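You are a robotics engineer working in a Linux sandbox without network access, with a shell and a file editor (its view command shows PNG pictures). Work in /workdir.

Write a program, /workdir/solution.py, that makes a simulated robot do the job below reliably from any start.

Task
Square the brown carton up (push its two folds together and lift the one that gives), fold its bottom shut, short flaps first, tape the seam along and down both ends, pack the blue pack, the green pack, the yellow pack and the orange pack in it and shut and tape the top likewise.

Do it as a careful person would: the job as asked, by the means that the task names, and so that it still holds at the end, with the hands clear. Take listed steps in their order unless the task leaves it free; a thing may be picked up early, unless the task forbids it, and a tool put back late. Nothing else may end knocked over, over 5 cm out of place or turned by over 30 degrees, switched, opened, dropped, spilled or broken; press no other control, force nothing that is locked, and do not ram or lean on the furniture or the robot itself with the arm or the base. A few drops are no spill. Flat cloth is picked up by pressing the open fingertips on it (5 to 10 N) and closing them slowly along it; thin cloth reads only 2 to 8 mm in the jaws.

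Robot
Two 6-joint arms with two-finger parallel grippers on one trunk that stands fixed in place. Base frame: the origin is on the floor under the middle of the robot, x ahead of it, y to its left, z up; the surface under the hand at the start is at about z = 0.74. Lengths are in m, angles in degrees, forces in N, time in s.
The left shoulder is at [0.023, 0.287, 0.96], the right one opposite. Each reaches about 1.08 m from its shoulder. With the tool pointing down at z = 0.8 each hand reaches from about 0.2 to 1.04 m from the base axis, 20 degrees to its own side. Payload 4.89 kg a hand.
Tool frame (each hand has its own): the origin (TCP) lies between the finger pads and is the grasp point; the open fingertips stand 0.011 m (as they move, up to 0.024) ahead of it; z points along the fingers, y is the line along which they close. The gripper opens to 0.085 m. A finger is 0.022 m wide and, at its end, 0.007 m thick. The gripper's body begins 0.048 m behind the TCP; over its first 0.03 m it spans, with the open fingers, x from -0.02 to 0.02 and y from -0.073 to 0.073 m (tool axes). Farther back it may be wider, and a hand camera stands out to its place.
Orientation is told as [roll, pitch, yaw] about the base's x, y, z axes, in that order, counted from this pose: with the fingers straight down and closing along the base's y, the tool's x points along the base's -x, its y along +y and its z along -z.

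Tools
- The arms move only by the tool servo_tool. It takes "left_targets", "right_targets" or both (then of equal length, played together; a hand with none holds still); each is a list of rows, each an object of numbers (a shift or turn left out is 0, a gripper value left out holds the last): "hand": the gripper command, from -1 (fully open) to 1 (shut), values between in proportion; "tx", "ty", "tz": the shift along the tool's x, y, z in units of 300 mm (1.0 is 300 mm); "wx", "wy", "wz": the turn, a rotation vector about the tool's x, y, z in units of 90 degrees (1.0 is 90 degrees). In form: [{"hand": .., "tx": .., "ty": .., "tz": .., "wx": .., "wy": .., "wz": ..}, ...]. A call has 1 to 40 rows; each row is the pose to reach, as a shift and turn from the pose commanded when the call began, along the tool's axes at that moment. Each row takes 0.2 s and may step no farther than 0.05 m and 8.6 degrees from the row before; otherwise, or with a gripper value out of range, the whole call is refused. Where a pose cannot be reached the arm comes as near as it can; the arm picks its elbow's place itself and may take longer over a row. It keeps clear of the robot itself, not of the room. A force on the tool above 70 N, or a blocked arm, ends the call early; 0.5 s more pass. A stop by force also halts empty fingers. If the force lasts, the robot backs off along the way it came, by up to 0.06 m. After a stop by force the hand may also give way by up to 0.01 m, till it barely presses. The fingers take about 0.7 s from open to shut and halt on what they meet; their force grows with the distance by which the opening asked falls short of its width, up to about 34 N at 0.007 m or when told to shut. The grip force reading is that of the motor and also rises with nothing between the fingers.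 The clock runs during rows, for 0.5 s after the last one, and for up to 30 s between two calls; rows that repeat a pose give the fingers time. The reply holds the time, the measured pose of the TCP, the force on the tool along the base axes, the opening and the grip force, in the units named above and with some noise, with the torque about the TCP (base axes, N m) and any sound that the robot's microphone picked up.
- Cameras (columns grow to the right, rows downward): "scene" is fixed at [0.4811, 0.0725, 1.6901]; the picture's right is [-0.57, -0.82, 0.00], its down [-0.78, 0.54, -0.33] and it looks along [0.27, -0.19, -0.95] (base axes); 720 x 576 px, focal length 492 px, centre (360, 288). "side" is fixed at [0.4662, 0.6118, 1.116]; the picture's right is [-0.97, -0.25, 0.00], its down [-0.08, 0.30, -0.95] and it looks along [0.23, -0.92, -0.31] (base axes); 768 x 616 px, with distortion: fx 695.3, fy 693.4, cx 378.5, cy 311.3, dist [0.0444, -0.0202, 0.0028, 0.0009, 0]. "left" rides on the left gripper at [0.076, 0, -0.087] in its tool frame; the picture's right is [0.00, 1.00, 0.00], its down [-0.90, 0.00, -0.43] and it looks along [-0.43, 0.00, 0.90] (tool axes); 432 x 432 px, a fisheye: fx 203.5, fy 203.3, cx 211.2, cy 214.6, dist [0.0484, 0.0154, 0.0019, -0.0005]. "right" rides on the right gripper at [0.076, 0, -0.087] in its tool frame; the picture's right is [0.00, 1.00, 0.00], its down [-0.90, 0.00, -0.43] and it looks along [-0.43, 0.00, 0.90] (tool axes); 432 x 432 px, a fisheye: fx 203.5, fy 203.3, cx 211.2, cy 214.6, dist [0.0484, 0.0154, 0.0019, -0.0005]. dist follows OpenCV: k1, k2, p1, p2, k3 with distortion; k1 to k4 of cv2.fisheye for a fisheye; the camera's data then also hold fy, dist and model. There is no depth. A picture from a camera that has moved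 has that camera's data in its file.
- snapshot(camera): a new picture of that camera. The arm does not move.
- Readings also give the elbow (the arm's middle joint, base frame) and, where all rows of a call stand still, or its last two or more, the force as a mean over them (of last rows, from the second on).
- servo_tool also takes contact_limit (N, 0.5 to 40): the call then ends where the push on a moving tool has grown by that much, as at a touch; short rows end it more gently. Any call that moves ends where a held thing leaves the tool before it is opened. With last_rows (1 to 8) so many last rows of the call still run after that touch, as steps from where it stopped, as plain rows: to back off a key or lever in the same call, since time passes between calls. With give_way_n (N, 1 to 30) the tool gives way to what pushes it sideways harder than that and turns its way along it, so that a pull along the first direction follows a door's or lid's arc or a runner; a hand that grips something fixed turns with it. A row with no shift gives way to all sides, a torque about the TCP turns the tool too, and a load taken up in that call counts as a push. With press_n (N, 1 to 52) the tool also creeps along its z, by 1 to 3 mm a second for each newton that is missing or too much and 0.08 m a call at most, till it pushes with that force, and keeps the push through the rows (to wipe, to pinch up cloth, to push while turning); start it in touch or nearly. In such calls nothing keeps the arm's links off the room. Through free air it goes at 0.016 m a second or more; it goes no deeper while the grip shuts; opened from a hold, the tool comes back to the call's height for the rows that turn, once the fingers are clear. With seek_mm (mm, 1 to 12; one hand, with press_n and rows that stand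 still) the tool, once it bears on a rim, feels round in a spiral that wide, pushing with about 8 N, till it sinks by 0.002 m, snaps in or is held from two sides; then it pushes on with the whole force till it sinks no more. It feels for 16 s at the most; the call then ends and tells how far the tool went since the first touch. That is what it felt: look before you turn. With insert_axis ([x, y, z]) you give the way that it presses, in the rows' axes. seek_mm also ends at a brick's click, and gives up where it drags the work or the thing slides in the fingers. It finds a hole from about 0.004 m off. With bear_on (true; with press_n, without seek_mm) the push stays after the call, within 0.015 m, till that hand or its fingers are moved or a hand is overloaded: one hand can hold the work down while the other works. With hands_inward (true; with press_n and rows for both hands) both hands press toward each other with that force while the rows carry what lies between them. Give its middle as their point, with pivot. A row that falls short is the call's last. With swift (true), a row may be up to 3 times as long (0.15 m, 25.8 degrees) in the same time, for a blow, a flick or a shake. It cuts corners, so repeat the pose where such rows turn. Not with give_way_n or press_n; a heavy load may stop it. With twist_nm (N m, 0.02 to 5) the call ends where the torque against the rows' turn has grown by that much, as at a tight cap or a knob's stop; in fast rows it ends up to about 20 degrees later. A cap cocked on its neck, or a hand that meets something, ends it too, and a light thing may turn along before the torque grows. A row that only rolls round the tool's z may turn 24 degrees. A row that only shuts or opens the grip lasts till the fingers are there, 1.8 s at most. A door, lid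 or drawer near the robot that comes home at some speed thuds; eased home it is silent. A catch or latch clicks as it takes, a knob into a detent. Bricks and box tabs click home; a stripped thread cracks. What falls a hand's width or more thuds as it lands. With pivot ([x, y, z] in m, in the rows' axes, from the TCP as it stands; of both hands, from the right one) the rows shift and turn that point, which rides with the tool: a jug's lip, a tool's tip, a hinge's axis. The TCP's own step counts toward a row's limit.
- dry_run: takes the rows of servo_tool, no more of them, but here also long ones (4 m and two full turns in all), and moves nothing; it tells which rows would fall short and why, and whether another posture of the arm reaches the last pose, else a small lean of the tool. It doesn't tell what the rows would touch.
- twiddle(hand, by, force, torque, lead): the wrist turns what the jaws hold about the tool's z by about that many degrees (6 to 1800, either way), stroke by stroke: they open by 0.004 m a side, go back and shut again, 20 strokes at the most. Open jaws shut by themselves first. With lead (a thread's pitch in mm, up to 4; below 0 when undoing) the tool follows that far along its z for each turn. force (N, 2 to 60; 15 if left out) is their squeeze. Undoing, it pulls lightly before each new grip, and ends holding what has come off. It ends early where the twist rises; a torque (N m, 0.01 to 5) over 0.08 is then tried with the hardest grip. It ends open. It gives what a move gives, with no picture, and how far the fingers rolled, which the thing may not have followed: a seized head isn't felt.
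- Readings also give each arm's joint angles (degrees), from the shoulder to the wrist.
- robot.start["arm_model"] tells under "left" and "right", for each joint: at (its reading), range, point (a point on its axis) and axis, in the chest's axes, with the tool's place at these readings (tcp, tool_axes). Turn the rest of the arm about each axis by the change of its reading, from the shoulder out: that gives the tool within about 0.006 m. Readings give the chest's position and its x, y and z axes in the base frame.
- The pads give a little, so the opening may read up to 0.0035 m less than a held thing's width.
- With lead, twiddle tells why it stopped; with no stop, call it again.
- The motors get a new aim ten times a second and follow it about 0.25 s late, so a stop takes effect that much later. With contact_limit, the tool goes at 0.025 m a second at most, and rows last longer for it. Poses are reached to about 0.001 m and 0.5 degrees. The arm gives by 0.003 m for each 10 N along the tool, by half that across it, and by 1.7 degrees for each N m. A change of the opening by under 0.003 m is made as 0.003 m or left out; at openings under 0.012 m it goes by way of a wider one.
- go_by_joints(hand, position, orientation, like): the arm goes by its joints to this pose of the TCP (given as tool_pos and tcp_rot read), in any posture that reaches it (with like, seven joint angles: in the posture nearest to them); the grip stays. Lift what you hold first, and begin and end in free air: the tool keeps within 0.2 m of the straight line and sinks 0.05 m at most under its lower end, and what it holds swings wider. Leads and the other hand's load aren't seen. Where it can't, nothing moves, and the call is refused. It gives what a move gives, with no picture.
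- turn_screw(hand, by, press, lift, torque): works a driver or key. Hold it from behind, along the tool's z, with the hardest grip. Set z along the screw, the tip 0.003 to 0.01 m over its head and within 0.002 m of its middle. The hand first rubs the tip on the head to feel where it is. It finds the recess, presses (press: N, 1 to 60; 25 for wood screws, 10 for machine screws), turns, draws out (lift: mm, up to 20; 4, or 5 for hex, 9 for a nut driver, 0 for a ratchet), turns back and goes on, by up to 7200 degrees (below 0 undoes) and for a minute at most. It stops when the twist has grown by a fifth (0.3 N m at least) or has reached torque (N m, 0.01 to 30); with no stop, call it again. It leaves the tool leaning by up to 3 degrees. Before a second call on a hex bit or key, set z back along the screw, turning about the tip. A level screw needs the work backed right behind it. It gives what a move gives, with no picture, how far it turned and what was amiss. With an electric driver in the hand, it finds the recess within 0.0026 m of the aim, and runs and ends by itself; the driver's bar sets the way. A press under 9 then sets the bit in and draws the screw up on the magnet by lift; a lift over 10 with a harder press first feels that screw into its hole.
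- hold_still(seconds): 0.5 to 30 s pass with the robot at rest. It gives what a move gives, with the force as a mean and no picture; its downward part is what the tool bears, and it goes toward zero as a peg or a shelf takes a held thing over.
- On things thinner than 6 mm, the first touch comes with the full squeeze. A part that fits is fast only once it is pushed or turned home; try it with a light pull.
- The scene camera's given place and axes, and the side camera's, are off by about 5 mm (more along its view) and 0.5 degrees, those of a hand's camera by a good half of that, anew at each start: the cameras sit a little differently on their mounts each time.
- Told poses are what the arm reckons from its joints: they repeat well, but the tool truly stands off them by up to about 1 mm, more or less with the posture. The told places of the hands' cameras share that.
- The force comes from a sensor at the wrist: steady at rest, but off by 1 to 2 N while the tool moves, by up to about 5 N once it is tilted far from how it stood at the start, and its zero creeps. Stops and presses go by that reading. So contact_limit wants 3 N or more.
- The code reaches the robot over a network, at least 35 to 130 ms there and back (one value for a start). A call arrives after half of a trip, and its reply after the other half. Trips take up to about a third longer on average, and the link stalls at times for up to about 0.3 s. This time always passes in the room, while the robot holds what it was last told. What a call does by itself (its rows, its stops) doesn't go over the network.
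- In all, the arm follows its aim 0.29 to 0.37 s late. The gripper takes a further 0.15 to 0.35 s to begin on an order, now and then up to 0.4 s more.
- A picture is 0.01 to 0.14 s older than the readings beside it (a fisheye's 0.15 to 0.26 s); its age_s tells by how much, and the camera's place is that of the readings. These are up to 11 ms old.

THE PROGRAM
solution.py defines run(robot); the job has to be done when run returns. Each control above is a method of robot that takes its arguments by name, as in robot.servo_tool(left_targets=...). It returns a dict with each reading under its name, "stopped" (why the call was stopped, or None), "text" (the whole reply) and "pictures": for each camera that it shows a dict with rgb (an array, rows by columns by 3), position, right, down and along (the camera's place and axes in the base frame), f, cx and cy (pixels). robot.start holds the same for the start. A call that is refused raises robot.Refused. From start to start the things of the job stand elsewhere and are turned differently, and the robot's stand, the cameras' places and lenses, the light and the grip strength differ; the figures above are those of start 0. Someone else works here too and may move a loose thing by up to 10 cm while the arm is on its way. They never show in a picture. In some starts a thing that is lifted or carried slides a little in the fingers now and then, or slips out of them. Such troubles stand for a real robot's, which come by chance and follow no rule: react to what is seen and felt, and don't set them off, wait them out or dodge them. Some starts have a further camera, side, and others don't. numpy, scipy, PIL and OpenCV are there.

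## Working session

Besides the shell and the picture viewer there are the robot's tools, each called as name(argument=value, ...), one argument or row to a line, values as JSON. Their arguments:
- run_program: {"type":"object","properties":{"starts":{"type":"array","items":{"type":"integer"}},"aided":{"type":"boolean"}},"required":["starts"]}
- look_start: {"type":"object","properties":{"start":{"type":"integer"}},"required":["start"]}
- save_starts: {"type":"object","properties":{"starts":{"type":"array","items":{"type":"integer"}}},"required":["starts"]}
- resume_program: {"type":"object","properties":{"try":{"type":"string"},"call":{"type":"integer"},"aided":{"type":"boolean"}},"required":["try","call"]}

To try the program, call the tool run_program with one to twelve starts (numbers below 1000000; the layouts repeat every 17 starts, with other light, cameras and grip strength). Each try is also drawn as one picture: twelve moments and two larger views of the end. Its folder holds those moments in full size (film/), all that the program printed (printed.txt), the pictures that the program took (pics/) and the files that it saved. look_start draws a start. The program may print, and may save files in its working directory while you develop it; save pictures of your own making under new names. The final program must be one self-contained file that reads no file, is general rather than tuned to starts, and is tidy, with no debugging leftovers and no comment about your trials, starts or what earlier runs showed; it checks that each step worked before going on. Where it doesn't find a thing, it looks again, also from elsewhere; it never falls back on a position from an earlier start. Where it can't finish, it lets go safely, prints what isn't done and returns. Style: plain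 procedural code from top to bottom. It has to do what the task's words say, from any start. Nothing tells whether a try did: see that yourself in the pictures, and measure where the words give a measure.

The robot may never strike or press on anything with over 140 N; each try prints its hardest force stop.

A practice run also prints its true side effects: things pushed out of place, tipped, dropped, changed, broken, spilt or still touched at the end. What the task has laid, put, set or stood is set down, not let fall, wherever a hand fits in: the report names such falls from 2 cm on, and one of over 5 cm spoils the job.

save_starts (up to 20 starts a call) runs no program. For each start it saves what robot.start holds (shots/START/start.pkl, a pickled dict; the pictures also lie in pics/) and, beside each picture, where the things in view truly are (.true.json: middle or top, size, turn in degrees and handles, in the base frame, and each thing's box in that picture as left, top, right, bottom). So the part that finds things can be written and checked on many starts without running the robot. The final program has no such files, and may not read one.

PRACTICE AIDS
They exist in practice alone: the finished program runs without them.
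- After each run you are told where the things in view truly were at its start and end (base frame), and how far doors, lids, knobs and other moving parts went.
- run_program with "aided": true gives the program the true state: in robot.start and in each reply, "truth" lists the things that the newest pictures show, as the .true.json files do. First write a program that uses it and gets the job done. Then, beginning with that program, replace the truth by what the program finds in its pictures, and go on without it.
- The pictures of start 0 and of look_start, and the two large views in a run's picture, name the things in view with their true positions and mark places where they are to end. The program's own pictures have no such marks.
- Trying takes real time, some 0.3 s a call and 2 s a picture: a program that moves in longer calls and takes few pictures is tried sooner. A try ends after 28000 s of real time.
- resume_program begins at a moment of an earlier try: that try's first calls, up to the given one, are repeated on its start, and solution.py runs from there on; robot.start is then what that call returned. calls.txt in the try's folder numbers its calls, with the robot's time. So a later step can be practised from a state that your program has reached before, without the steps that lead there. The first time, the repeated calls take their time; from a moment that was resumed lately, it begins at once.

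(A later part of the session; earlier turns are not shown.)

run_program(
  starts=[143,144,145,146,147,148,149,150,151,152,153,154],
)

```text
start 143: the program ran to its end; ended at 1113 s after 496 calls; force stops 0; side effects: none; picture: runs/081_start143/film.png
truly, at the start (base frame, m): blue pack middle [0.805, 0.122, 0.757], turned 61.0 degrees; brown carton inside top [0.836, -0.193, 0.818], turned -74.0 degrees; green pack middle [0.864, 0.014, 0.755], turned 45.0 degrees; yellow pack middle [0.916, 0.112, 0.753], turned -76.0 degrees; orange pack middle [1.002, 0.0, 0.754], turned -66.0 degrees; brown carton back bottom flap middle [0.834, -0.349, 0.751], turned to 0.0 degrees (shut 90.0, open 0.0); brown carton right bottom flap middle [0.846, -0.377, 0.744], turned to -0.0 degrees (shut 90.0, open 0.0); brown carton front bottom flap middle [0.793, -0.205, 0.742], turned to 0.0 degrees (shut 90.0, open 0.0); brown carton left bottom flap middle [0.789, -0.175, 0.748], turned to 0.0 degrees (shut 90.0, open 0.0); brown carton back wall middle [0.917, -0.326, 0.751], turned to 178.0 degrees (shut 90.0, open 0.0); brown carton right wall middle [0.926, -0.355, 0.744], turned to 2.0 degrees (shut 90.0, open 0.0); brown carton left wall middle [0.868, -0.153, 0.748], turned to 2.0 degrees (shut 90.0, open 0.0); red tape gun middle [0.93, -0.534, 0.769], turned 4.0 degrees
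truly, at the end (base frame, m): brown carton middle [0.867, -0.129, 0.79], turned -45.0 degrees; blue pack middle [0.783, -0.151, 0.764], turned 134.0 degrees; brown carton inside top [0.812, -0.183, 0.748], turned -45.0 degrees; green pack middle [0.848, -0.219, 0.762], turned 133.0 degrees; yellow pack middle [0.847, -0.218, 0.79], turned -47.0 degrees; orange pack middle [0.782, -0.15, 0.795], turned 136.0 degrees
truly, parts that move: brown carton back bottom flap turns from 90 (shut) to 0 (open) degrees: 0 at the start, -0.7 to 90.4 on the way, 90 at the end; brown carton right bottom flap turns from 90 (shut) to 0 (open) degrees: -0 at the start, -0 to 94.6 on the way, 89.7 at the end; brown carton front bottom flap turns from 90 (shut) to 0 (open) degrees: 0 at the start, -1.1 to 90.3 on the way, 90 at the end; brown carton left bottom flap turns from 90 (shut) to 0 (open) degrees: 0 at the start, 0 to 93.8 on the way, 89.7 at the end; brown carton back wall turns from 90 (shut) to 0 (open) degrees: 178 at the start, 45 to 178 on the way, 92.5 at the end; brown carton right wall turns from 90 (shut) to 0 (open) degrees: 2 at the start, 2 to 135.1 on the way, 87.5 at the end; brown carton left wall turns from 90 (shut) to 0 (open) degrees: 2 at the start, 2 to 135.1 on the way, 87.5 at the end; brown carton back top flap turns from 90 (shut) to 0 (open) degrees: 0 at the start, -1.2 to 90.3 on the way, 90.1 at the end
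The carton is packed, shut and taped.

start 144: the program ran to its end; ended at 1053 s after 517 calls; force stops 0; side effects: none; picture: runs/081_start144/film.png
truly, at the start (base frame, m): brown carton middle [0.712, -0.146, 0.742], turned -68.0 degrees; blue pack middle [0.622, 0.172, 0.757], turned -162.0 degrees; brown carton inside top [0.673, -0.161, 0.818], turned -68.0 degrees; green pack middle [0.869, 0.078, 0.755], turned -129.0 degrees; yellow pack middle [0.765, 0.087, 0.753], turned -147.0 degrees; orange pack middle [0.78, 0.195, 0.754], turned -38.0 degrees; brown carton back bottom flap middle [0.688, -0.317, 0.751], turned to 0.0 degrees (shut 90.0, open 0.0); brown carton right bottom flap middle [0.703, -0.343, 0.744], turned to -0.0 degrees (shut 90.0, open 0.0); red tape gun middle [0.78, -0.48, 0.769], turned 23.0 degrees; brown carton back wall middle [0.768, -0.284, 0.751], turned to 178.0 degrees (shut 90.0, open 0.0); brown carton right wall middle [0.78, -0.312, 0.744], turned to 2.0 degrees (shut 90.0, open 0.0); brown carton front bottom flap middle [0.632, -0.178, 0.742], turned to 0.0 degrees (shut 90.0, open 0.0); brown carton back top flap middle [0.848, -0.252, 0.751], turned to 0.0 degrees (shut 90.0, open 0.0); brown carton left bottom flap middle [0.624, -0.149, 0.748], turned to 0.0 degrees (shut 90.0, open 0.0); brown carton left wall middle [0.7, -0.118, 0.748], turned to 2.0 degrees (shut 90.0, open 0.0); yellow lead middle [0.688, -0.71, 0.743]
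truly, at the end (base frame, m): brown carton middle [0.764, -0.044, 0.79], turned -45.0 degrees; blue pack middle [0.678, -0.067, 0.764], turned -45.0 degrees; brown carton inside top [0.709, -0.099, 0.748], turned -45.0 degrees; green pack middle [0.748, -0.136, 0.762], turned 135.0 degrees; yellow pack middle [0.746, -0.136, 0.79], turned -45.0 degrees; orange pack middle [0.679, -0.067, 0.795], turned 135.0 degrees
truly, parts that move: brown carton back bottom flap turns from 90 (shut) to 0 (open) degrees: 0 at the start, 0 to 90.5 on the way, 90 at the end; brown carton right bottom flap turns from 90 (shut) to 0 (open) degrees: -0 at the start, -0 to 94.4 on the way, 89.7 at the end; brown carton back wall turns from 90 (shut) to 0 (open) degrees: 178 at the start, 45 to 178 on the way, 91.5 at the end; brown carton right wall turns from 90 (shut) to 0 (open) degrees: 2 at the start, 2 to 135.1 on the way, 88.5 at the end; brown carton front bottom flap turns from 90 (shut) to 0 (open) degrees: 0 at the start, 0 to 90.3 on the way, 90 at the end; brown carton back top flap turns from 90 (shut) to 0 (open) degrees: 0 at the start, -1 to 90.3 on the way, 90.1 at the end; brown carton left bottom flap turns from 90 (shut) to 0 (open) degrees: 0 at the start, 0 to 94.1 on the way, 89.7 at the end; brown carton left wall turns from 90 (shut) to 0 (open) degrees: 2 at the start, 2 to 135.1 on the way, 88.5 at the end
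Trying to pack the blue pack: the fingers have come down on the blue pack.
Trying to pack the orange pack: the orange pack has slipped out of the fingers.
Trying to shut and tape its top: the tape gun has slipped out of the fingers.
The carton is packed, shut and taped.

start 145: the program ran to its end; ended at 925 s after 449 calls; force stops 0; side effects: none; picture: runs/081_start145/film.png
truly, at the start (base frame, m): brown carton middle [0.647, -0.168, 0.742], turned -80.0 degrees; blue pack middle [0.625, 0.077, 0.757], turned 120.0 degrees; brown carton inside top [0.605, -0.176, 0.818], turned -80.0 degrees; green pack middle [0.582, 0.184, 0.755], turned 174.0 degrees; yellow pack middle [0.744, 0.021, 0.753], turned 37.0 degrees; orange pack middle [0.813, 0.204, 0.754], turned 68.0 degrees; brown carton back wall middle [0.672, -0.316, 0.751], turned to 178.0 degrees (shut 90.0, open 0.0); brown carton right wall middle [0.678, -0.346, 0.744], turned to 2.0 degrees (shut 90.0, open 0.0); red tape gun middle [0.703, -0.503, 0.769], turned 27.0 degrees; brown carton back bottom flap middle [0.587, -0.331, 0.751], turned to 0.0 degrees (shut 90.0, open 0.0); brown carton right bottom flap middle [0.596, -0.36, 0.744], turned to -0.0 degrees (shut 90.0, open 0.0); brown carton back top flap middle [0.757, -0.301, 0.751], turned to 0.0 degrees (shut 90.0, open 0.0); brown carton front bottom flap middle [0.561, -0.183, 0.742], turned to 0.0 degrees (shut 90.0, open 0.0); brown carton left wall middle [0.641, -0.139, 0.748], turned to 2.0 degrees (shut 90.0, open 0.0); brown carton front top flap middle [0.732, -0.153, 0.742], turned to 0.0 degrees (shut 90.0, open 0.0); brown carton left bottom flap middle [0.56, -0.153, 0.748], turned to 0.0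 degrees (shut 90.0, open 0.0)
truly, at the end (base frame, m): brown carton middle [0.764, -0.128, 0.79], turned -45.0 degrees; blue pack middle [0.68, -0.148, 0.764], turned 136.0 degrees; brown carton inside top [0.71, -0.183, 0.748], turned -45.0 degrees; green pack middle [0.752, -0.217, 0.762], turned 136.0 degrees; yellow pack middle [0.751, -0.217, 0.79], turned 136.0 degrees; orange pack middle [0.68, -0.148, 0.795], turned -44.0 degrees
truly, parts that move: brown carton back wall turns from 90 (shut) to 0 (open) degrees: 178 at the start, 45 to 178 on the way, 91.9 at the end; brown carton right wall turns from 90 (shut) to 0 (open) degrees: 2 at the start, 2 to 135.1 on the way, 88.1 at the end; brown carton back bottom flap turns from 90 (shut) to 0 (open) degrees: 0 at the start, 0 to 90.4 on the way, 90 at the end; brown carton right bottom flap turns from 90 (shut) to 0 (open) degrees: -0 at the start, -0 to 93.7 on the way, 89.7 at the end; brown carton back top flap turns from 90 (shut) to 0 (open) degrees: 0 at the start, -0.6 to 90.3 on the way, 90.1 at the end; brown carton front bottom flap turns from 90 (shut) to 0 (open) degrees: 0 at the start, 0 to 90.3 on the way, 90 at the end; brown carton left wall turns from 90 (shut) to 0 (open) degrees: 2 at the start, 2 to 135.1 on the way, 88.1 at the end; brown carton front top flap turns from 90 (shut) to 0 (open) degrees: 0 at the start, 0 to 90.4 on the way, 90.3 at the end
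The carton is packed, shut and taped.

start 146: the program ran to its end; ended at 1738 s after 855 calls; force stops 0; side effects: none; picture: runs/081_start146/film.png
truly, at the start (base frame, m): brown carton middle [0.827, -0.314, 0.742], turned -66.0 degrees; blue pack middle [0.8, -0.103, 0.757], turned -9.0 degrees; brown carton inside top [0.788, -0.331, 0.818], turned -66.0 degrees; green pack middle [0.933, -0.106, 0.755], turned -156.0 degrees; yellow pack middle [0.885, 0.009, 0.753], turned 160.0 degrees; orange pack middle [0.776, -0.011, 0.754], turned 52.0 degrees; brown carton left bottom flap middle [0.739, -0.32, 0.748], turned to 0.0 degrees (shut 90.0, open 0.0); brown carton front bottom flap middle [0.748, -0.349, 0.742], turned to 0.0 degrees (shut 90.0, open 0.0); brown carton back bottom flap middle [0.808, -0.486, 0.751], turned to 0.0 degrees (shut 90.0, open 0.0)
truly, at the end (base frame, m): brown carton middle [0.871, -0.26, 0.79], turned -43.0 degrees; blue pack middle [0.788, -0.284, 0.764], turned -43.0 degrees; brown carton inside top [0.818, -0.316, 0.748], turned -43.0 degrees; green pack middle [0.858, -0.348, 0.762], turned 138.0 degrees; yellow pack middle [0.858, -0.349, 0.79], turned 137.0 degrees; orange pack middle [0.788, -0.285, 0.795], turned -42.0 degrees
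truly, parts that move: brown carton left bottom flap turns from 90 (shut) to 0 (open) degrees: 0 at the start, 0 to 93.9 on the way, 89.7 at the end; brown carton front bottom flap turns from 90 (shut) to 0 (open) degrees: 0 at the start, 0 to 90.3 on the way, 90 at the end; brown carton back bottom flap turns from 90 (shut) to 0 (open) degrees: 0 at the start, 0 to 90.4 on the way, 90 at the end; brown carton left wall turns from 90 (shut) to 0 (open) degrees: 2 at the start, 2 to 135.1 on the way, 87.5 at the end; brown carton left top flap turns from 90 (shut) to 0 (open) degrees: 0 at the start, 0 to 91.2 on the way, 88.7 at the end; brown carton front top flap turns from 90 (shut) to 0 (open) degrees: 0 at the start, 0 to 90.4 on the way, 52.7 at the end; brown carton back wall turns from 90 (shut) to 0 (open) degrees: 178 at the start, 45 to 178 on the way, 92.5 at the end; brown carton right bottom flap turns from 90 (shut) to 0 (open) degrees: -0 at the start, -0 to 96 on the way, 89.7 at the end
Trying to shut and tape its bottom: the tape does not follow the roller.
Trying to pack the blue pack: the blue pack has slipped out of the fingers.
Trying to pack the blue pack: the blue pack has slipped out of the fingers.
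Trying to shut and tape its top: the tape gun has slipped out of the fingers.
Trying to shut and tape its top: the tape gun is not to be seen.
Trying to shut and tape its top: the tape gun is not to be seen.
Trying to shut and tape its top: a pose is out of reach.
Trying to shut and tape its top: the tape gun is not to be seen.
Trying to shut and tape its top: the tape gun is not to be seen.
Trying to put the tape gun back: a pose is out of reach.
Trying to put the tape gun back: the tape gun is not to be seen.
Trying to put the tape gun back: the tape gun is not to be seen.
Trying to put the tape gun back: the tape gun is not to be seen.
Trying to put the tape gun back: the tape gun is not to be seen.
Trying to put the tape gun back: the tape gun is not to be seen.
Not done: shut and tape its top; put the tape gun back.

start 147: the program ran to its end; ended at 988 s after 523 calls; force stops 0; side effects: none; picture: runs/081_start147/film.png
truly, at the start (base frame, m): brown carton middle [0.769, -0.21, 0.742], turned -101.0 degrees; blue pack middle [0.629, -0.029, 0.757], turned -148.0 degrees; brown carton inside top [0.728, -0.202, 0.818], turned -101.0 degrees; green pack middle [0.636, 0.111, 0.755], turned -91.0 degrees; yellow pack middle [0.835, 0.087, 0.753], turned -82.0 degrees; orange pack middle [0.77, -0.042, 0.754], turned -166.0 degrees; brown carton back bottom flap middle [0.656, -0.341, 0.751], turned to 0.0 degrees (shut 90.0, open 0.0); brown carton right bottom flap middle [0.654, -0.372, 0.744], turned to -0.0 degrees (shut 90.0, open 0.0); brown carton back wall middle [0.741, -0.357, 0.751], turned to 178.0 degrees (shut 90.0, open 0.0); brown carton back top flap middle [0.826, -0.374, 0.751], turned to 0.0 degrees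 (shut 90.0, open 0.0); brown carton front bottom flap middle [0.684, -0.194, 0.742], turned to 0.0 degrees (shut 90.0, open 0.0); brown carton left bottom flap middle [0.694, -0.165, 0.748], turned to 0.0 degrees (shut 90.0, open 0.0); red tape gun middle [0.812, -0.602, 0.769], turned 8.0 degrees; brown carton left wall middle [0.775, -0.181, 0.748], turned to 2.0 degrees (shut 90.0, open 0.0); brown carton front top flap middle [0.854, -0.226, 0.742], turned to 0.0 degrees (shut 90.0, open 0.0); brown carton left top flap middle [0.856, -0.196, 0.748], turned to 0.0 degrees (shut 90.0, open 0.0)
truly, at the end (base frame, m): brown carton middle [0.578, -0.202, 0.864], turned -59.0 degrees; blue pack middle [0.626, -0.023, 0.757], turned -151.0 degrees; brown carton inside top [0.644, -0.162, 0.906], turned -59.0 degrees; green pack middle [0.636, 0.111, 0.755], turned -91.0 degrees; yellow pack middle [0.835, 0.087, 0.753], turned -82.0 degrees; orange pack middle [0.77, -0.042, 0.754], turned -166.0 degrees; brown carton front bottom flap middle [0.611, -0.182, 0.912], turned to 90.0 degrees (shut 90.0, open 0.0); brown carton right bottom flap middle [0.683, -0.223, 0.908], turned to 89.7 degrees (shut 90.0, open 0.0)
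truly, parts that move: brown carton back bottom flap turns from 90 (shut) to 0 (open) degrees: 0 at the start, 0 to 90.4 on the way, 89.9 at the end; brown carton right bottom flap turns from 90 (shut) to 0 (open) degrees: -0 at the start, -0 to 93.2 on the way, 89.7 at the end; brown carton back wall turns from 90 (shut) to 0 (open) degrees: 178 at the start, 45 to 178 on the way, 92.6 at the end; brown carton back top flap turns from 90 (shut) to 0 (open) degrees: 0 at the start, -0.2 to 1.8 on the way, 1 at the end; brown carton front bottom flap turns from 90 (shut) to 0 (open) degrees: 0 at the start, 0 to 90.3 on the way, 90 at the end; brown carton left bottom flap turns from 90 (shut) to 0 (open) degrees: 0 at the start, 0 to 93.6 on the way, 89.7 at the end; brown carton left wall turns from 90 (shut) to 0 (open) degrees: 2 at the start, 2 to 135.1 on the way, 87.4 at the end; brown carton front top flap turns from 90 (shut) to 0 (open) degrees: 0 at the start, -0.6 to 7.5 on the way, -0.1 at the end
Trying to shut and tape its bottom: the right hand finds nothing to press on.
Trying to shut and tape its bottom: the tape does not follow the roller.
Trying to shut and tape its bottom: the right hand finds nothing to press on.
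Trying to shut and tape its bottom: the tape does not follow the roller.
Trying to shut and tape its bottom: the right hand finds nothing to press on.
Trying to shut and tape its bottom: the tape does not follow the roller.
Not done: shut and tape its bottom; lay it on its side; stand it upright; set it ready for packing; pack the blue pack; pack the green pack; pack the yellow pack; pack the orange pack; shut and tape its top.

start 148: the program ran to its end; ended at 950 s after 434 calls; force stops 0; side effects: none; picture: runs/081_start148/film.png
truly, at the start (base frame, m): brown carton middle [0.741, -0.242, 0.742], turned -88.0 degrees; blue pack middle [0.645, -0.05, 0.757], turned 126.0 degrees; brown carton inside top [0.699, -0.243, 0.818], turned -88.0 degrees; green pack middle [0.749, -0.062, 0.755], turned 92.0 degrees; yellow pack middle [0.87, -0.078, 0.753], turned -127.0 degrees; orange pack middle [0.8, 0.068, 0.754], turned -160.0 degrees; brown carton back bottom flap middle [0.66, -0.394, 0.751], turned to 0.0 degrees (shut 90.0, open 0.0); brown carton front bottom flap middle [0.654, -0.245, 0.742], turned to 0.0 degrees (shut 90.0, open 0.0); brown carton left bottom flap middle [0.657, -0.214, 0.748], turned to 0.0 degrees (shut 90.0, open 0.0); brown carton right bottom flap middle [0.664, -0.424, 0.744], turned to -0.0 degrees (shut 90.0, open 0.0); brown carton back wall middle [0.746, -0.391, 0.751], turned to 178.0 degrees (shut 90.0, open 0.0); brown carton left wall middle [0.74, -0.212, 0.748], turned to 2.0 degrees (shut 90.0, open 0.0); brown carton right wall middle [0.747, -0.422, 0.744], turned to 2.0 degrees (shut 90.0, open 0.0); brown carton left top flap middle [0.822, -0.209, 0.748], turned to 0.0 degrees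 (shut 90.0, open 0.0); brown carton back top flap middle [0.832, -0.389, 0.751], turned to 0.0 degrees (shut 90.0, open 0.0); brown carton front top flap middle [0.827, -0.239, 0.742], turned to 0.0 degrees (shut 90.0, open 0.0)
truly, at the end (base frame, m): brown carton middle [0.761, -0.215, 0.79], turned -46.0 degrees; blue pack middle [0.669, -0.231, 0.764], turned -47.0 degrees; brown carton inside top [0.706, -0.268, 0.748], turned -46.0 degrees; green pack middle [0.741, -0.303, 0.762], turned 133.0 degrees; yellow pack middle [0.742, -0.305, 0.79], turned 133.0 degrees; orange pack middle [0.668, -0.231, 0.795], turned -47.0 degrees; brown carton back top flap middle [0.679, -0.297, 0.838], turned to 90.0 degrees (shut 90.0, open 0.0); brown carton back wall middle [0.652, -0.323, 0.79], turned to 90.9 degrees (shut 90.0, open 0.0)
truly, parts that move: brown carton back bottom flap turns from 90 (shut) to 0 (open) degrees: 0 at the start, 0 to 90.5 on the way, 90 at the end; brown carton front bottom flap turns from 90 (shut) to 0 (open) degrees: 0 at the start, 0 to 90.3 on the way, 90 at the end; brown carton left bottom flap turns from 90 (shut) to 0 (open) degrees: 0 at the start, 0 to 93.8 on the way, 89.7 at the end; brown carton right bottom flap turns from 90 (shut) to 0 (open) degrees: -0 at the start, -0 to 94.2 on the way, 89.7 at the end; brown carton back wall turns from 90 (shut) to 0 (open) degrees: 178 at the start, 45 to 178 on the way, 90.9 at the end; brown carton left wall turns from 90 (shut) to 0 (open) degrees: 2 at the start, 2 to 135.1 on the way, 89.1 at the end; brown carton right wall turns from 90 (shut) to 0 (open) degrees: 2 at the start, 2 to 135.1 on the way, 89.1 at the end; brown carton left top flap turns from 90 (shut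) to 0 (open) degrees: 0 at the start, 0 to 90 on the way, 89.9 at the end
The carton is packed, shut and taped.

start 149: the program ran to its end; ended at 971 s after 451 calls; force stops 0; side effects: none; picture: runs/081_start149/film.png
truly, at the start (base frame, m): brown carton middle [0.726, -0.105, 0.742], turned -90.0 degrees; blue pack middle [0.626, 0.149, 0.757], turned -49.0 degrees; brown carton inside top [0.684, -0.105, 0.818], turned -90.0 degrees; green pack middle [0.889, 0.072, 0.755], turned -158.0 degrees; yellow pack middle [0.805, 0.134, 0.753], turned 123.0 degrees; orange pack middle [0.726, 0.104, 0.754], turned 85.0 degrees; brown carton back bottom flap middle [0.64, -0.255, 0.751], turned to 0.0 degrees (shut 90.0, open 0.0); brown carton front bottom flap middle [0.64, -0.105, 0.742], turned to 0.0 degrees (shut 90.0, open 0.0); brown carton left bottom flap middle [0.644, -0.075, 0.748], turned to 0.0 degrees (shut 90.0, open 0.0); brown carton right bottom flap middle [0.644, -0.285, 0.744], turned to -0.0 degrees (shut 90.0, open 0.0); brown carton back wall middle [0.726, -0.255, 0.751], turned to 178.0 degrees (shut 90.0, open 0.0); brown carton left wall middle [0.726, -0.075, 0.748], turned to 2.0 degrees (shut 90.0, open 0.0); brown carton right wall middle [0.726, -0.285, 0.744], turned to 2.0 degrees (shut 90.0, open 0.0); brown carton back top flap middle [0.812, -0.255, 0.751], turned to 0.0 degrees (shut 90.0, open 0.0); brown carton front top flap middle [0.812, -0.105, 0.742], turned to 0.0 degrees (shut 90.0, open 0.0); brown carton left top flap middle [0.808, -0.075, 0.748], turned to 0.0 degrees (shut 90.0, open 0.0)
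truly, at the end (base frame, m): brown carton middle [0.762, -0.065, 0.79], turned -47.0 degrees; blue pack middle [0.67, -0.082, 0.764], turned 132.0 degrees; brown carton inside top [0.706, -0.118, 0.748], turned -47.0 degrees; green pack middle [0.743, -0.154, 0.762], turned 133.0 degrees; yellow pack middle [0.739, -0.152, 0.79], turned 132.0 degrees; orange pack middle [0.669, -0.083, 0.795], turned -48.0 degrees
truly, parts that move: brown carton back bottom flap turns from 90 (shut) to 0 (open) degrees: 0 at the start, 0 to 90.4 on the way, 90 at the end; brown carton front bottom flap turns from 90 (shut) to 0 (open) degrees: 0 at the start, 0 to 90.3 on the way, 90 at the end; brown carton left bottom flap turns from 90 (shut) to 0 (open) degrees: 0 at the start, 0 to 93.5 on the way, 89.7 at the end; brown carton right bottom flap turns from 90 (shut) to 0 (open) degrees: -0 at the start, -0 to 94.6 on the way, 89.7 at the end; brown carton back wall turns from 90 (shut) to 0 (open) degrees: 178 at the start, 45 to 178 on the way, 91.1 at the end; brown carton left wall turns from 90 (shut) to 0 (open) degrees: 2 at the start, 2 to 135.1 on the way, 88.9 at the end; brown carton right wall turns from 90 (shut) to 0 (open) degrees: 2 at the start, 2 to 135.1 on the way, 88.9 at the end; brown carton back top flap turns from 90 (shut) to 0 (open) degrees: 0 at the start, -1.2 to 90.3 on the way, 90.1 at the end
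Trying to pack the green pack: the green pack has slipped out of the fingers.
The carton is packed, shut and taped.

start 150: the program ran to its end; ended at 890 s after 427 calls; force stops 0; side effects: none; picture: runs/081_start150/film.png
truly, at the start (base frame, m): brown carton middle [0.733, -0.145, 0.742], turned -71.0 degrees; blue pack middle [0.748, 0.202, 0.757], turned -4.0 degrees; brown carton inside top [0.693, -0.158, 0.818], turned -71.0 degrees; green pack middle [0.728, 0.121, 0.755], turned -163.0 degrees; yellow pack middle [0.925, 0.141, 0.753], turned 13.0 degrees; orange pack middle [0.645, 0.196, 0.754], turned -100.0 degrees; brown carton back bottom flap middle [0.7, -0.315, 0.751], turned to 0.0 degrees (shut 90.0, open 0.0); brown carton back wall middle [0.782, -0.287, 0.751], turned to 178.0 degrees (shut 90.0, open 0.0); brown carton right bottom flap middle [0.714, -0.342, 0.744], turned to -0.0 degrees (shut 90.0, open 0.0); brown carton front bottom flap middle [0.652, -0.173, 0.742], turned to 0.0 degrees (shut 90.0, open 0.0); brown carton left bottom flap middle [0.646, -0.143, 0.748], turned to 0.0 degrees (shut 90.0, open 0.0); brown carton right wall middle [0.792, -0.315, 0.744], turned to 2.0 degrees (shut 90.0, open 0.0); brown carton left wall middle [0.724, -0.116, 0.748], turned to 2.0 degrees (shut 90.0, open 0.0); brown carton back top flap middle [0.863, -0.259, 0.751], turned to 0.0 degrees (shut 90.0, open 0.0); brown carton right top flap middle [0.87, -0.288, 0.744], turned to -0.0 degrees (shut 90.0, open 0.0); brown carton front top flap middle [0.815, -0.117, 0.742], turned to 0.0 degrees (shut 90.0, open 0.0)
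truly, at the end (base frame, m): brown carton middle [0.769, -0.05, 0.79], turned -45.0 degrees; blue pack middle [0.682, -0.065, 0.764], turned 131.0 degrees; brown carton inside top [0.714, -0.104, 0.748], turned -45.0 degrees; green pack middle [0.749, -0.143, 0.762], turned -49.0 degrees; yellow pack middle [0.751, -0.145, 0.79], turned -48.0 degrees; orange pack middle [0.681, -0.064, 0.795], turned 131.0 degrees
truly, parts that move: brown carton back bottom flap turns from 90 (shut) to 0 (open) degrees: 0 at the start, 0 to 90.5 on the way, 90 at the end; brown carton back wall turns from 90 (shut) to 0 (open) degrees: 178 at the start, 45 to 178 on the way, 91.2 at the end; brown carton right bottom flap turns from 90 (shut) to 0 (open) degrees: -0 at the start, -0 to 93.4 on the way, 89.7 at the end; brown carton front bottom flap turns from 90 (shut) to 0 (open) degrees: 0 at the start, 0 to 90.3 on the way, 90 at the end; brown carton left bottom flap turns from 90 (shut) to 0 (open) degrees: 0 at the start, 0 to 93.5 on the way, 89.7 at the end; brown carton right wall turns from 90 (shut) to 0 (open) degrees: 2 at the start, 2 to 135.1 on the way, 88.8 at the end; brown carton left wall turns from 90 (shut) to 0 (open) degrees: 2 at the start, 2 to 135.1 on the way, 88.8 at the end; brown carton back top flap turns from 90 (shut) to 0 (open) degrees: 0 at the start, -0.2 to 90.3 on the way, 90.1 at the end
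The carton is packed, shut and taped.

start 151: the program ran to its end; ended at 963 s after 459 calls; force stops 0; side effects: none; picture: runs/081_start151/film.png
truly, at the start (base frame, m): blue pack middle [0.779, 0.026, 0.757], turned 110.0 degrees; brown carton inside top [0.78, -0.182, 0.818], turned -67.0 degrees; green pack middle [0.67, 0.143, 0.755], turned -121.0 degrees; yellow pack middle [0.682, -0.021, 0.753], turned -111.0 degrees; orange pack middle [0.838, 0.146, 0.754], turned 162.0 degrees; brown carton left bottom flap middle [0.731, -0.169, 0.748], turned to 0.0 degrees (shut 90.0, open 0.0); brown carton front bottom flap middle [0.739, -0.199, 0.742], turned to 0.0 degrees (shut 90.0, open 0.0); brown carton left wall middle [0.807, -0.138, 0.748], turned to 2.0 degrees (shut 90.0, open 0.0); brown carton back bottom flap middle [0.796, -0.337, 0.751], turned to 0.0 degrees (shut 90.0, open 0.0)
truly, at the end (base frame, m): brown carton middle [0.775, -0.189, 0.79], turned -46.0 degrees; blue pack middle [0.691, -0.213, 0.764], turned 135.0 degrees; brown carton inside top [0.72, -0.242, 0.748], turned -46.0 degrees; green pack middle [0.759, -0.279, 0.762], turned 135.0 degrees; yellow pack middle [0.757, -0.279, 0.79], turned -45.0 degrees; orange pack middle [0.693, -0.215, 0.795], turned -45.0 degrees
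truly, parts that move: brown carton left bottom flap turns from 90 (shut) to 0 (open) degrees: 0 at the start, 0 to 93.3 on the way, 89.7 at the end; brown carton front bottom flap turns from 90 (shut) to 0 (open) degrees: 0 at the start, 0 to 90.3 on the way, 90 at the end; brown carton left wall turns from 90 (shut) to 0 (open) degrees: 2 at the start, 2 to 135.1 on the way, 87.6 at the end; brown carton back bottom flap turns from 90 (shut) to 0 (open) degrees: 0 at the start, 0 to 90.4 on the way, 90 at the end; brown carton right bottom flap turns from 90 (shut) to 0 (open) degrees: -0 at the start, -0 to 94.2 on the way, 89.7 at the end; brown carton back wall turns from 90 (shut) to 0 (open) degrees: 178 at the start, 45 to 178 on the way, 92.4 at the end; brown carton right wall turns from 90 (shut) to 0 (open) degrees: 2 at the start, 2 to 135.1 on the way, 87.6 at the end; brown carton back top flap turns from 90 (shut) to 0 (open) degrees: 0 at the start, -0.9 to 90.3 on the way, 90.1 at the end
Trying to pack the blue pack: the blue pack is not between the fingers.
The carton is packed, shut and taped.

start 152: the program ran to its end; ended at 955 s after 458 calls; force stops 0; side effects: none; picture: runs/081_start152/film.png
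truly, at the start (base frame, m): brown carton middle [0.785, -0.122, 0.742], turned -69.0 degrees; blue pack middle [0.665, 0.065, 0.757], turned -115.0 degrees; brown carton inside top [0.745, -0.137, 0.818], turned -69.0 degrees; green pack middle [0.795, 0.107, 0.755], turned -18.0 degrees; yellow pack middle [0.938, 0.098, 0.753], turned 48.0 degrees; orange pack middle [0.743, 0.206, 0.754], turned 43.0 degrees; brown carton back bottom flap middle [0.758, -0.293, 0.751], turned to 0.0 degrees (shut 90.0, open 0.0); brown carton right bottom flap middle [0.772, -0.32, 0.744], turned to -0.0 degrees (shut 90.0, open 0.0); brown carton front bottom flap middle [0.704, -0.153, 0.742], turned to 0.0 degrees (shut 90.0, open 0.0); brown carton left bottom flap middle [0.697, -0.124, 0.748], turned to 0.0 degrees (shut 90.0, open 0.0); brown carton back wall middle [0.838, -0.262, 0.751], turned to 178.0 degrees (shut 90.0, open 0.0); brown carton left wall middle [0.774, -0.094, 0.748], turned to 2.0 degrees (shut 90.0, open 0.0)
truly, at the end (base frame, m): brown carton middle [0.774, -0.11, 0.79], turned -46.0 degrees; blue pack middle [0.685, -0.129, 0.764], turned 134.0 degrees; brown carton inside top [0.719, -0.164, 0.748], turned -46.0 degrees; green pack middle [0.754, -0.201, 0.762], turned -45.0 degrees; yellow pack middle [0.755, -0.199, 0.79], turned 135.0 degrees; orange pack middle [0.685, -0.131, 0.795], turned 135.0 degrees
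truly, parts that move: brown carton back bottom flap turns from 90 (shut) to 0 (open) degrees: 0 at the start, 0 to 90.5 on the way, 90 at the end; brown carton right bottom flap turns from 90 (shut) to 0 (open) degrees: -0 at the start, -0 to 95.1 on the way, 89.7 at the end; brown carton front bottom flap turns from 90 (shut) to 0 (open) degrees: 0 at the start, 0 to 90.3 on the way, 90 at the end; brown carton left bottom flap turns from 90 (shut) to 0 (open) degrees: 0 at the start, 0 to 93.5 on the way, 89.7 at the end; brown carton back wall turns from 90 (shut) to 0 (open) degrees: 178 at the start, 45 to 178 on the way, 91.4 at the end; brown carton left wall turns from 90 (shut) to 0 (open) degrees: 2 at the start, 2 to 135.1 on the way, 88.6 at the end; brown carton back top flap turns from 90 (shut) to 0 (open) degrees: 0 at the start, -1.9 to 90.3 on the way, 90.2 at the end; brown carton front top flap turns from 90 (shut) to 0 (open) degrees: 0 at the start, -0.4 to 90.4 on the way, 90.3 at the end
Trying to pack the yellow pack: the fingers have come down on the yellow pack.
The carton is packed, shut and taped.

start 153: the program ran to its end; ended at 1013 s after 457 calls; force stops 0; side effects: none; picture: runs/081_start153/film.png
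truly, at the start (base frame, m): brown carton middle [0.782, -0.224, 0.742], turned -101.0 degrees; blue pack middle [0.623, 0.027, 0.757], turned -38.0 degrees; brown carton inside top [0.741, -0.217, 0.818], turned -101.0 degrees; green pack middle [0.771, -0.018, 0.755], turned 150.0 degrees; yellow pack middle [0.85, 0.106, 0.753], turned -177.0 degrees; orange pack middle [0.859, 0.014, 0.754], turned 99.0 degrees; brown carton back bottom flap middle [0.67, -0.356, 0.751], turned to 0.0 degrees (shut 90.0, open 0.0); brown carton back wall middle [0.755, -0.372, 0.751], turned to 178.0 degrees (shut 90.0, open 0.0); brown carton front bottom flap middle [0.698, -0.208, 0.742], turned to 0.0 degrees (shut 90.0, open 0.0); brown carton left bottom flap middle [0.707, -0.179, 0.748], turned to 0.0 degrees (shut 90.0, open 0.0); brown carton back top flap middle [0.839, -0.388, 0.751], turned to 0.0 degrees (shut 90.0, open 0.0); brown carton left wall middle [0.788, -0.195, 0.748], turned to 2.0 degrees (shut 90.0, open 0.0); brown carton front top flap middle [0.867, -0.24, 0.742], turned to 0.0 degrees (shut 90.0, open 0.0); brown carton left top flap middle [0.869, -0.21, 0.748], turned to 0.0 degrees (shut 90.0, open 0.0); red tape gun middle [0.768, -0.574, 0.769], turned 5.0 degrees; carton leaflet middle [1.053, -0.3, 0.873], turned -94.0 degrees
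truly, at the end (base frame, m): brown carton middle [0.765, -0.145, 0.79], turned -46.0 degrees; blue pack middle [0.681, -0.164, 0.764], turned 134.0 degrees; brown carton inside top [0.71, -0.198, 0.748], turned -46.0 degrees; green pack middle [0.746, -0.233, 0.762], turned -46.0 degrees; yellow pack middle [0.749, -0.235, 0.79], turned 134.0 degrees; orange pack middle [0.68, -0.163, 0.795], turned 133.0 degrees
truly, parts that move: brown carton back bottom flap turns from 90 (shut) to 0 (open) degrees: 0 at the start, 0 to 90.5 on the way, 90 at the end; brown carton back wall turns from 90 (shut) to 0 (open) degrees: 178 at the start, 45 to 178 on the way, 91.1 at the end; brown carton front bottom flap turns from 90 (shut) to 0 (open) degrees: 0 at the start, 0 to 90.3 on the way, 90 at the end; brown carton left bottom flap turns from 90 (shut) to 0 (open) degrees: 0 at the start, 0 to 93.3 on the way, 89.7 at the end; brown carton back top flap turns from 90 (shut) to 0 (open) degrees: 0 at the start, -1.3 to 90.3 on the way, 90 at the end; brown carton left wall turns from 90 (shut) to 0 (open) degrees: 2 at the start, 2 to 135.1 on the way, 88.9 at the end; brown carton front top flap turns from 90 (shut) to 0 (open) degrees: 0 at the start, -0.1 to 90.4 on the way, 90.2 at the end; brown carton left top flap turns from 90 (shut) to 0 (open) degrees: 0 at the start, 0 to 91.9 on the way, 89.8 at the end
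Trying to pack the green pack: the green pack has slipped out of the fingers.
The carton is packed, shut and taped.

start 154: the program ran to its end; ended at 995 s after 466 calls; force stops 0; side effects: none; picture: runs/081_start154/film.png
truly, at the start (base frame, m): brown carton middle [0.769, -0.147, 0.742], turned -72.0 degrees; blue pack middle [0.76, 0.042, 0.757], turned -166.0 degrees; brown carton inside top [0.729, -0.16, 0.818], turned -72.0 degrees; green pack middle [0.863, 0.034, 0.755], turned 162.0 degrees; yellow pack middle [0.898, 0.149, 0.753], turned 161.0 degrees; orange pack middle [0.761, 0.16, 0.754], turned 49.0 degrees; brown carton front bottom flap middle [0.687, -0.174, 0.742], turned to 0.0 degrees (shut 90.0, open 0.0); brown carton left bottom flap middle [0.681, -0.144, 0.748], turned to 0.0 degrees (shut 90.0, open 0.0); brown carton back bottom flap middle [0.735, -0.316, 0.751], turned to 0.0 degrees (shut 90.0, open 0.0); brown carton left wall middle [0.76, -0.118, 0.748], turned to 2.0 degrees (shut 90.0, open 0.0); brown carton back wall middle [0.816, -0.289, 0.751], turned to 178.0 degrees (shut 90.0, open 0.0); brown carton left top flap middle [0.838, -0.092, 0.748], turned to 0.0 degrees (shut 90.0, open 0.0); brown carton front top flap middle [0.851, -0.119, 0.742], turned to 0.0 degrees (shut 90.0, open 0.0); brown carton back top flap middle [0.898, -0.262, 0.751], turned to 0.0 degrees (shut 90.0, open 0.0)
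truly, at the end (base frame, m): brown carton middle [0.827, -0.144, 0.79], turned -47.0 degrees; blue pack middle [0.745, -0.165, 0.764], turned 135.0 degrees; brown carton inside top [0.771, -0.197, 0.748], turned -47.0 degrees; green pack middle [0.81, -0.232, 0.762], turned 134.0 degrees; yellow pack middle [0.811, -0.232, 0.79], turned 135.0 degrees; orange pack middle [0.744, -0.164, 0.795], turned 134.0 degrees
truly, parts that move: brown carton front bottom flap turns from 90 (shut) to 0 (open) degrees: 0 at the start, -1.4 to 90.3 on the way, 90 at the end; brown carton left bottom flap turns from 90 (shut) to 0 (open) degrees: 0 at the start, 0 to 90.5 on the way, 89.7 at the end; brown carton back bottom flap turns from 90 (shut) to 0 (open) degrees: 0 at the start, -1.4 to 90.4 on the way, 90 at the end; brown carton left wall turns from 90 (shut) to 0 (open) degrees: 2 at the start, 2 to 135.1 on the way, 87.5 at the end; brown carton back wall turns from 90 (shut) to 0 (open) degrees: 178 at the start, 45 to 178 on the way, 92.5 at the end; brown carton left top flap turns from 90 (shut) to 0 (open) degrees: 0 at the start, 0 to 91.9 on the way, 90 at the end; brown carton front top flap turns from 90 (shut) to 0 (open) degrees: 0 at the start, 0 to 90.4 on the way, 90.3 at the end; brown carton back top flap turns from 90 (shut) to 0 (open) degrees: 0 at the start, 0 to 90.3 on the way, 90.1 at the end
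The carton is packed, shut and taped.
```

```bash
cd /workdir; ls runs | tail -20; wc -l src/*
```

```text
078_start137
079_start12
079_start13
079_start16
079_start2
079_start5
079_start8
080_start12
081_start143
081_start144
081_start145
081_start146
081_start147
081_start148
081_start149
081_start150
081_start151
081_start152
081_start153
081_start154
  375 src/1_base.py
  156 src/2_look.py
  303 src/3_see.py
  315 src/4_carton.py
  191 src/5_tape.py
  197 src/6_packs.py
   69 src/7_run.py
 1606 total
```

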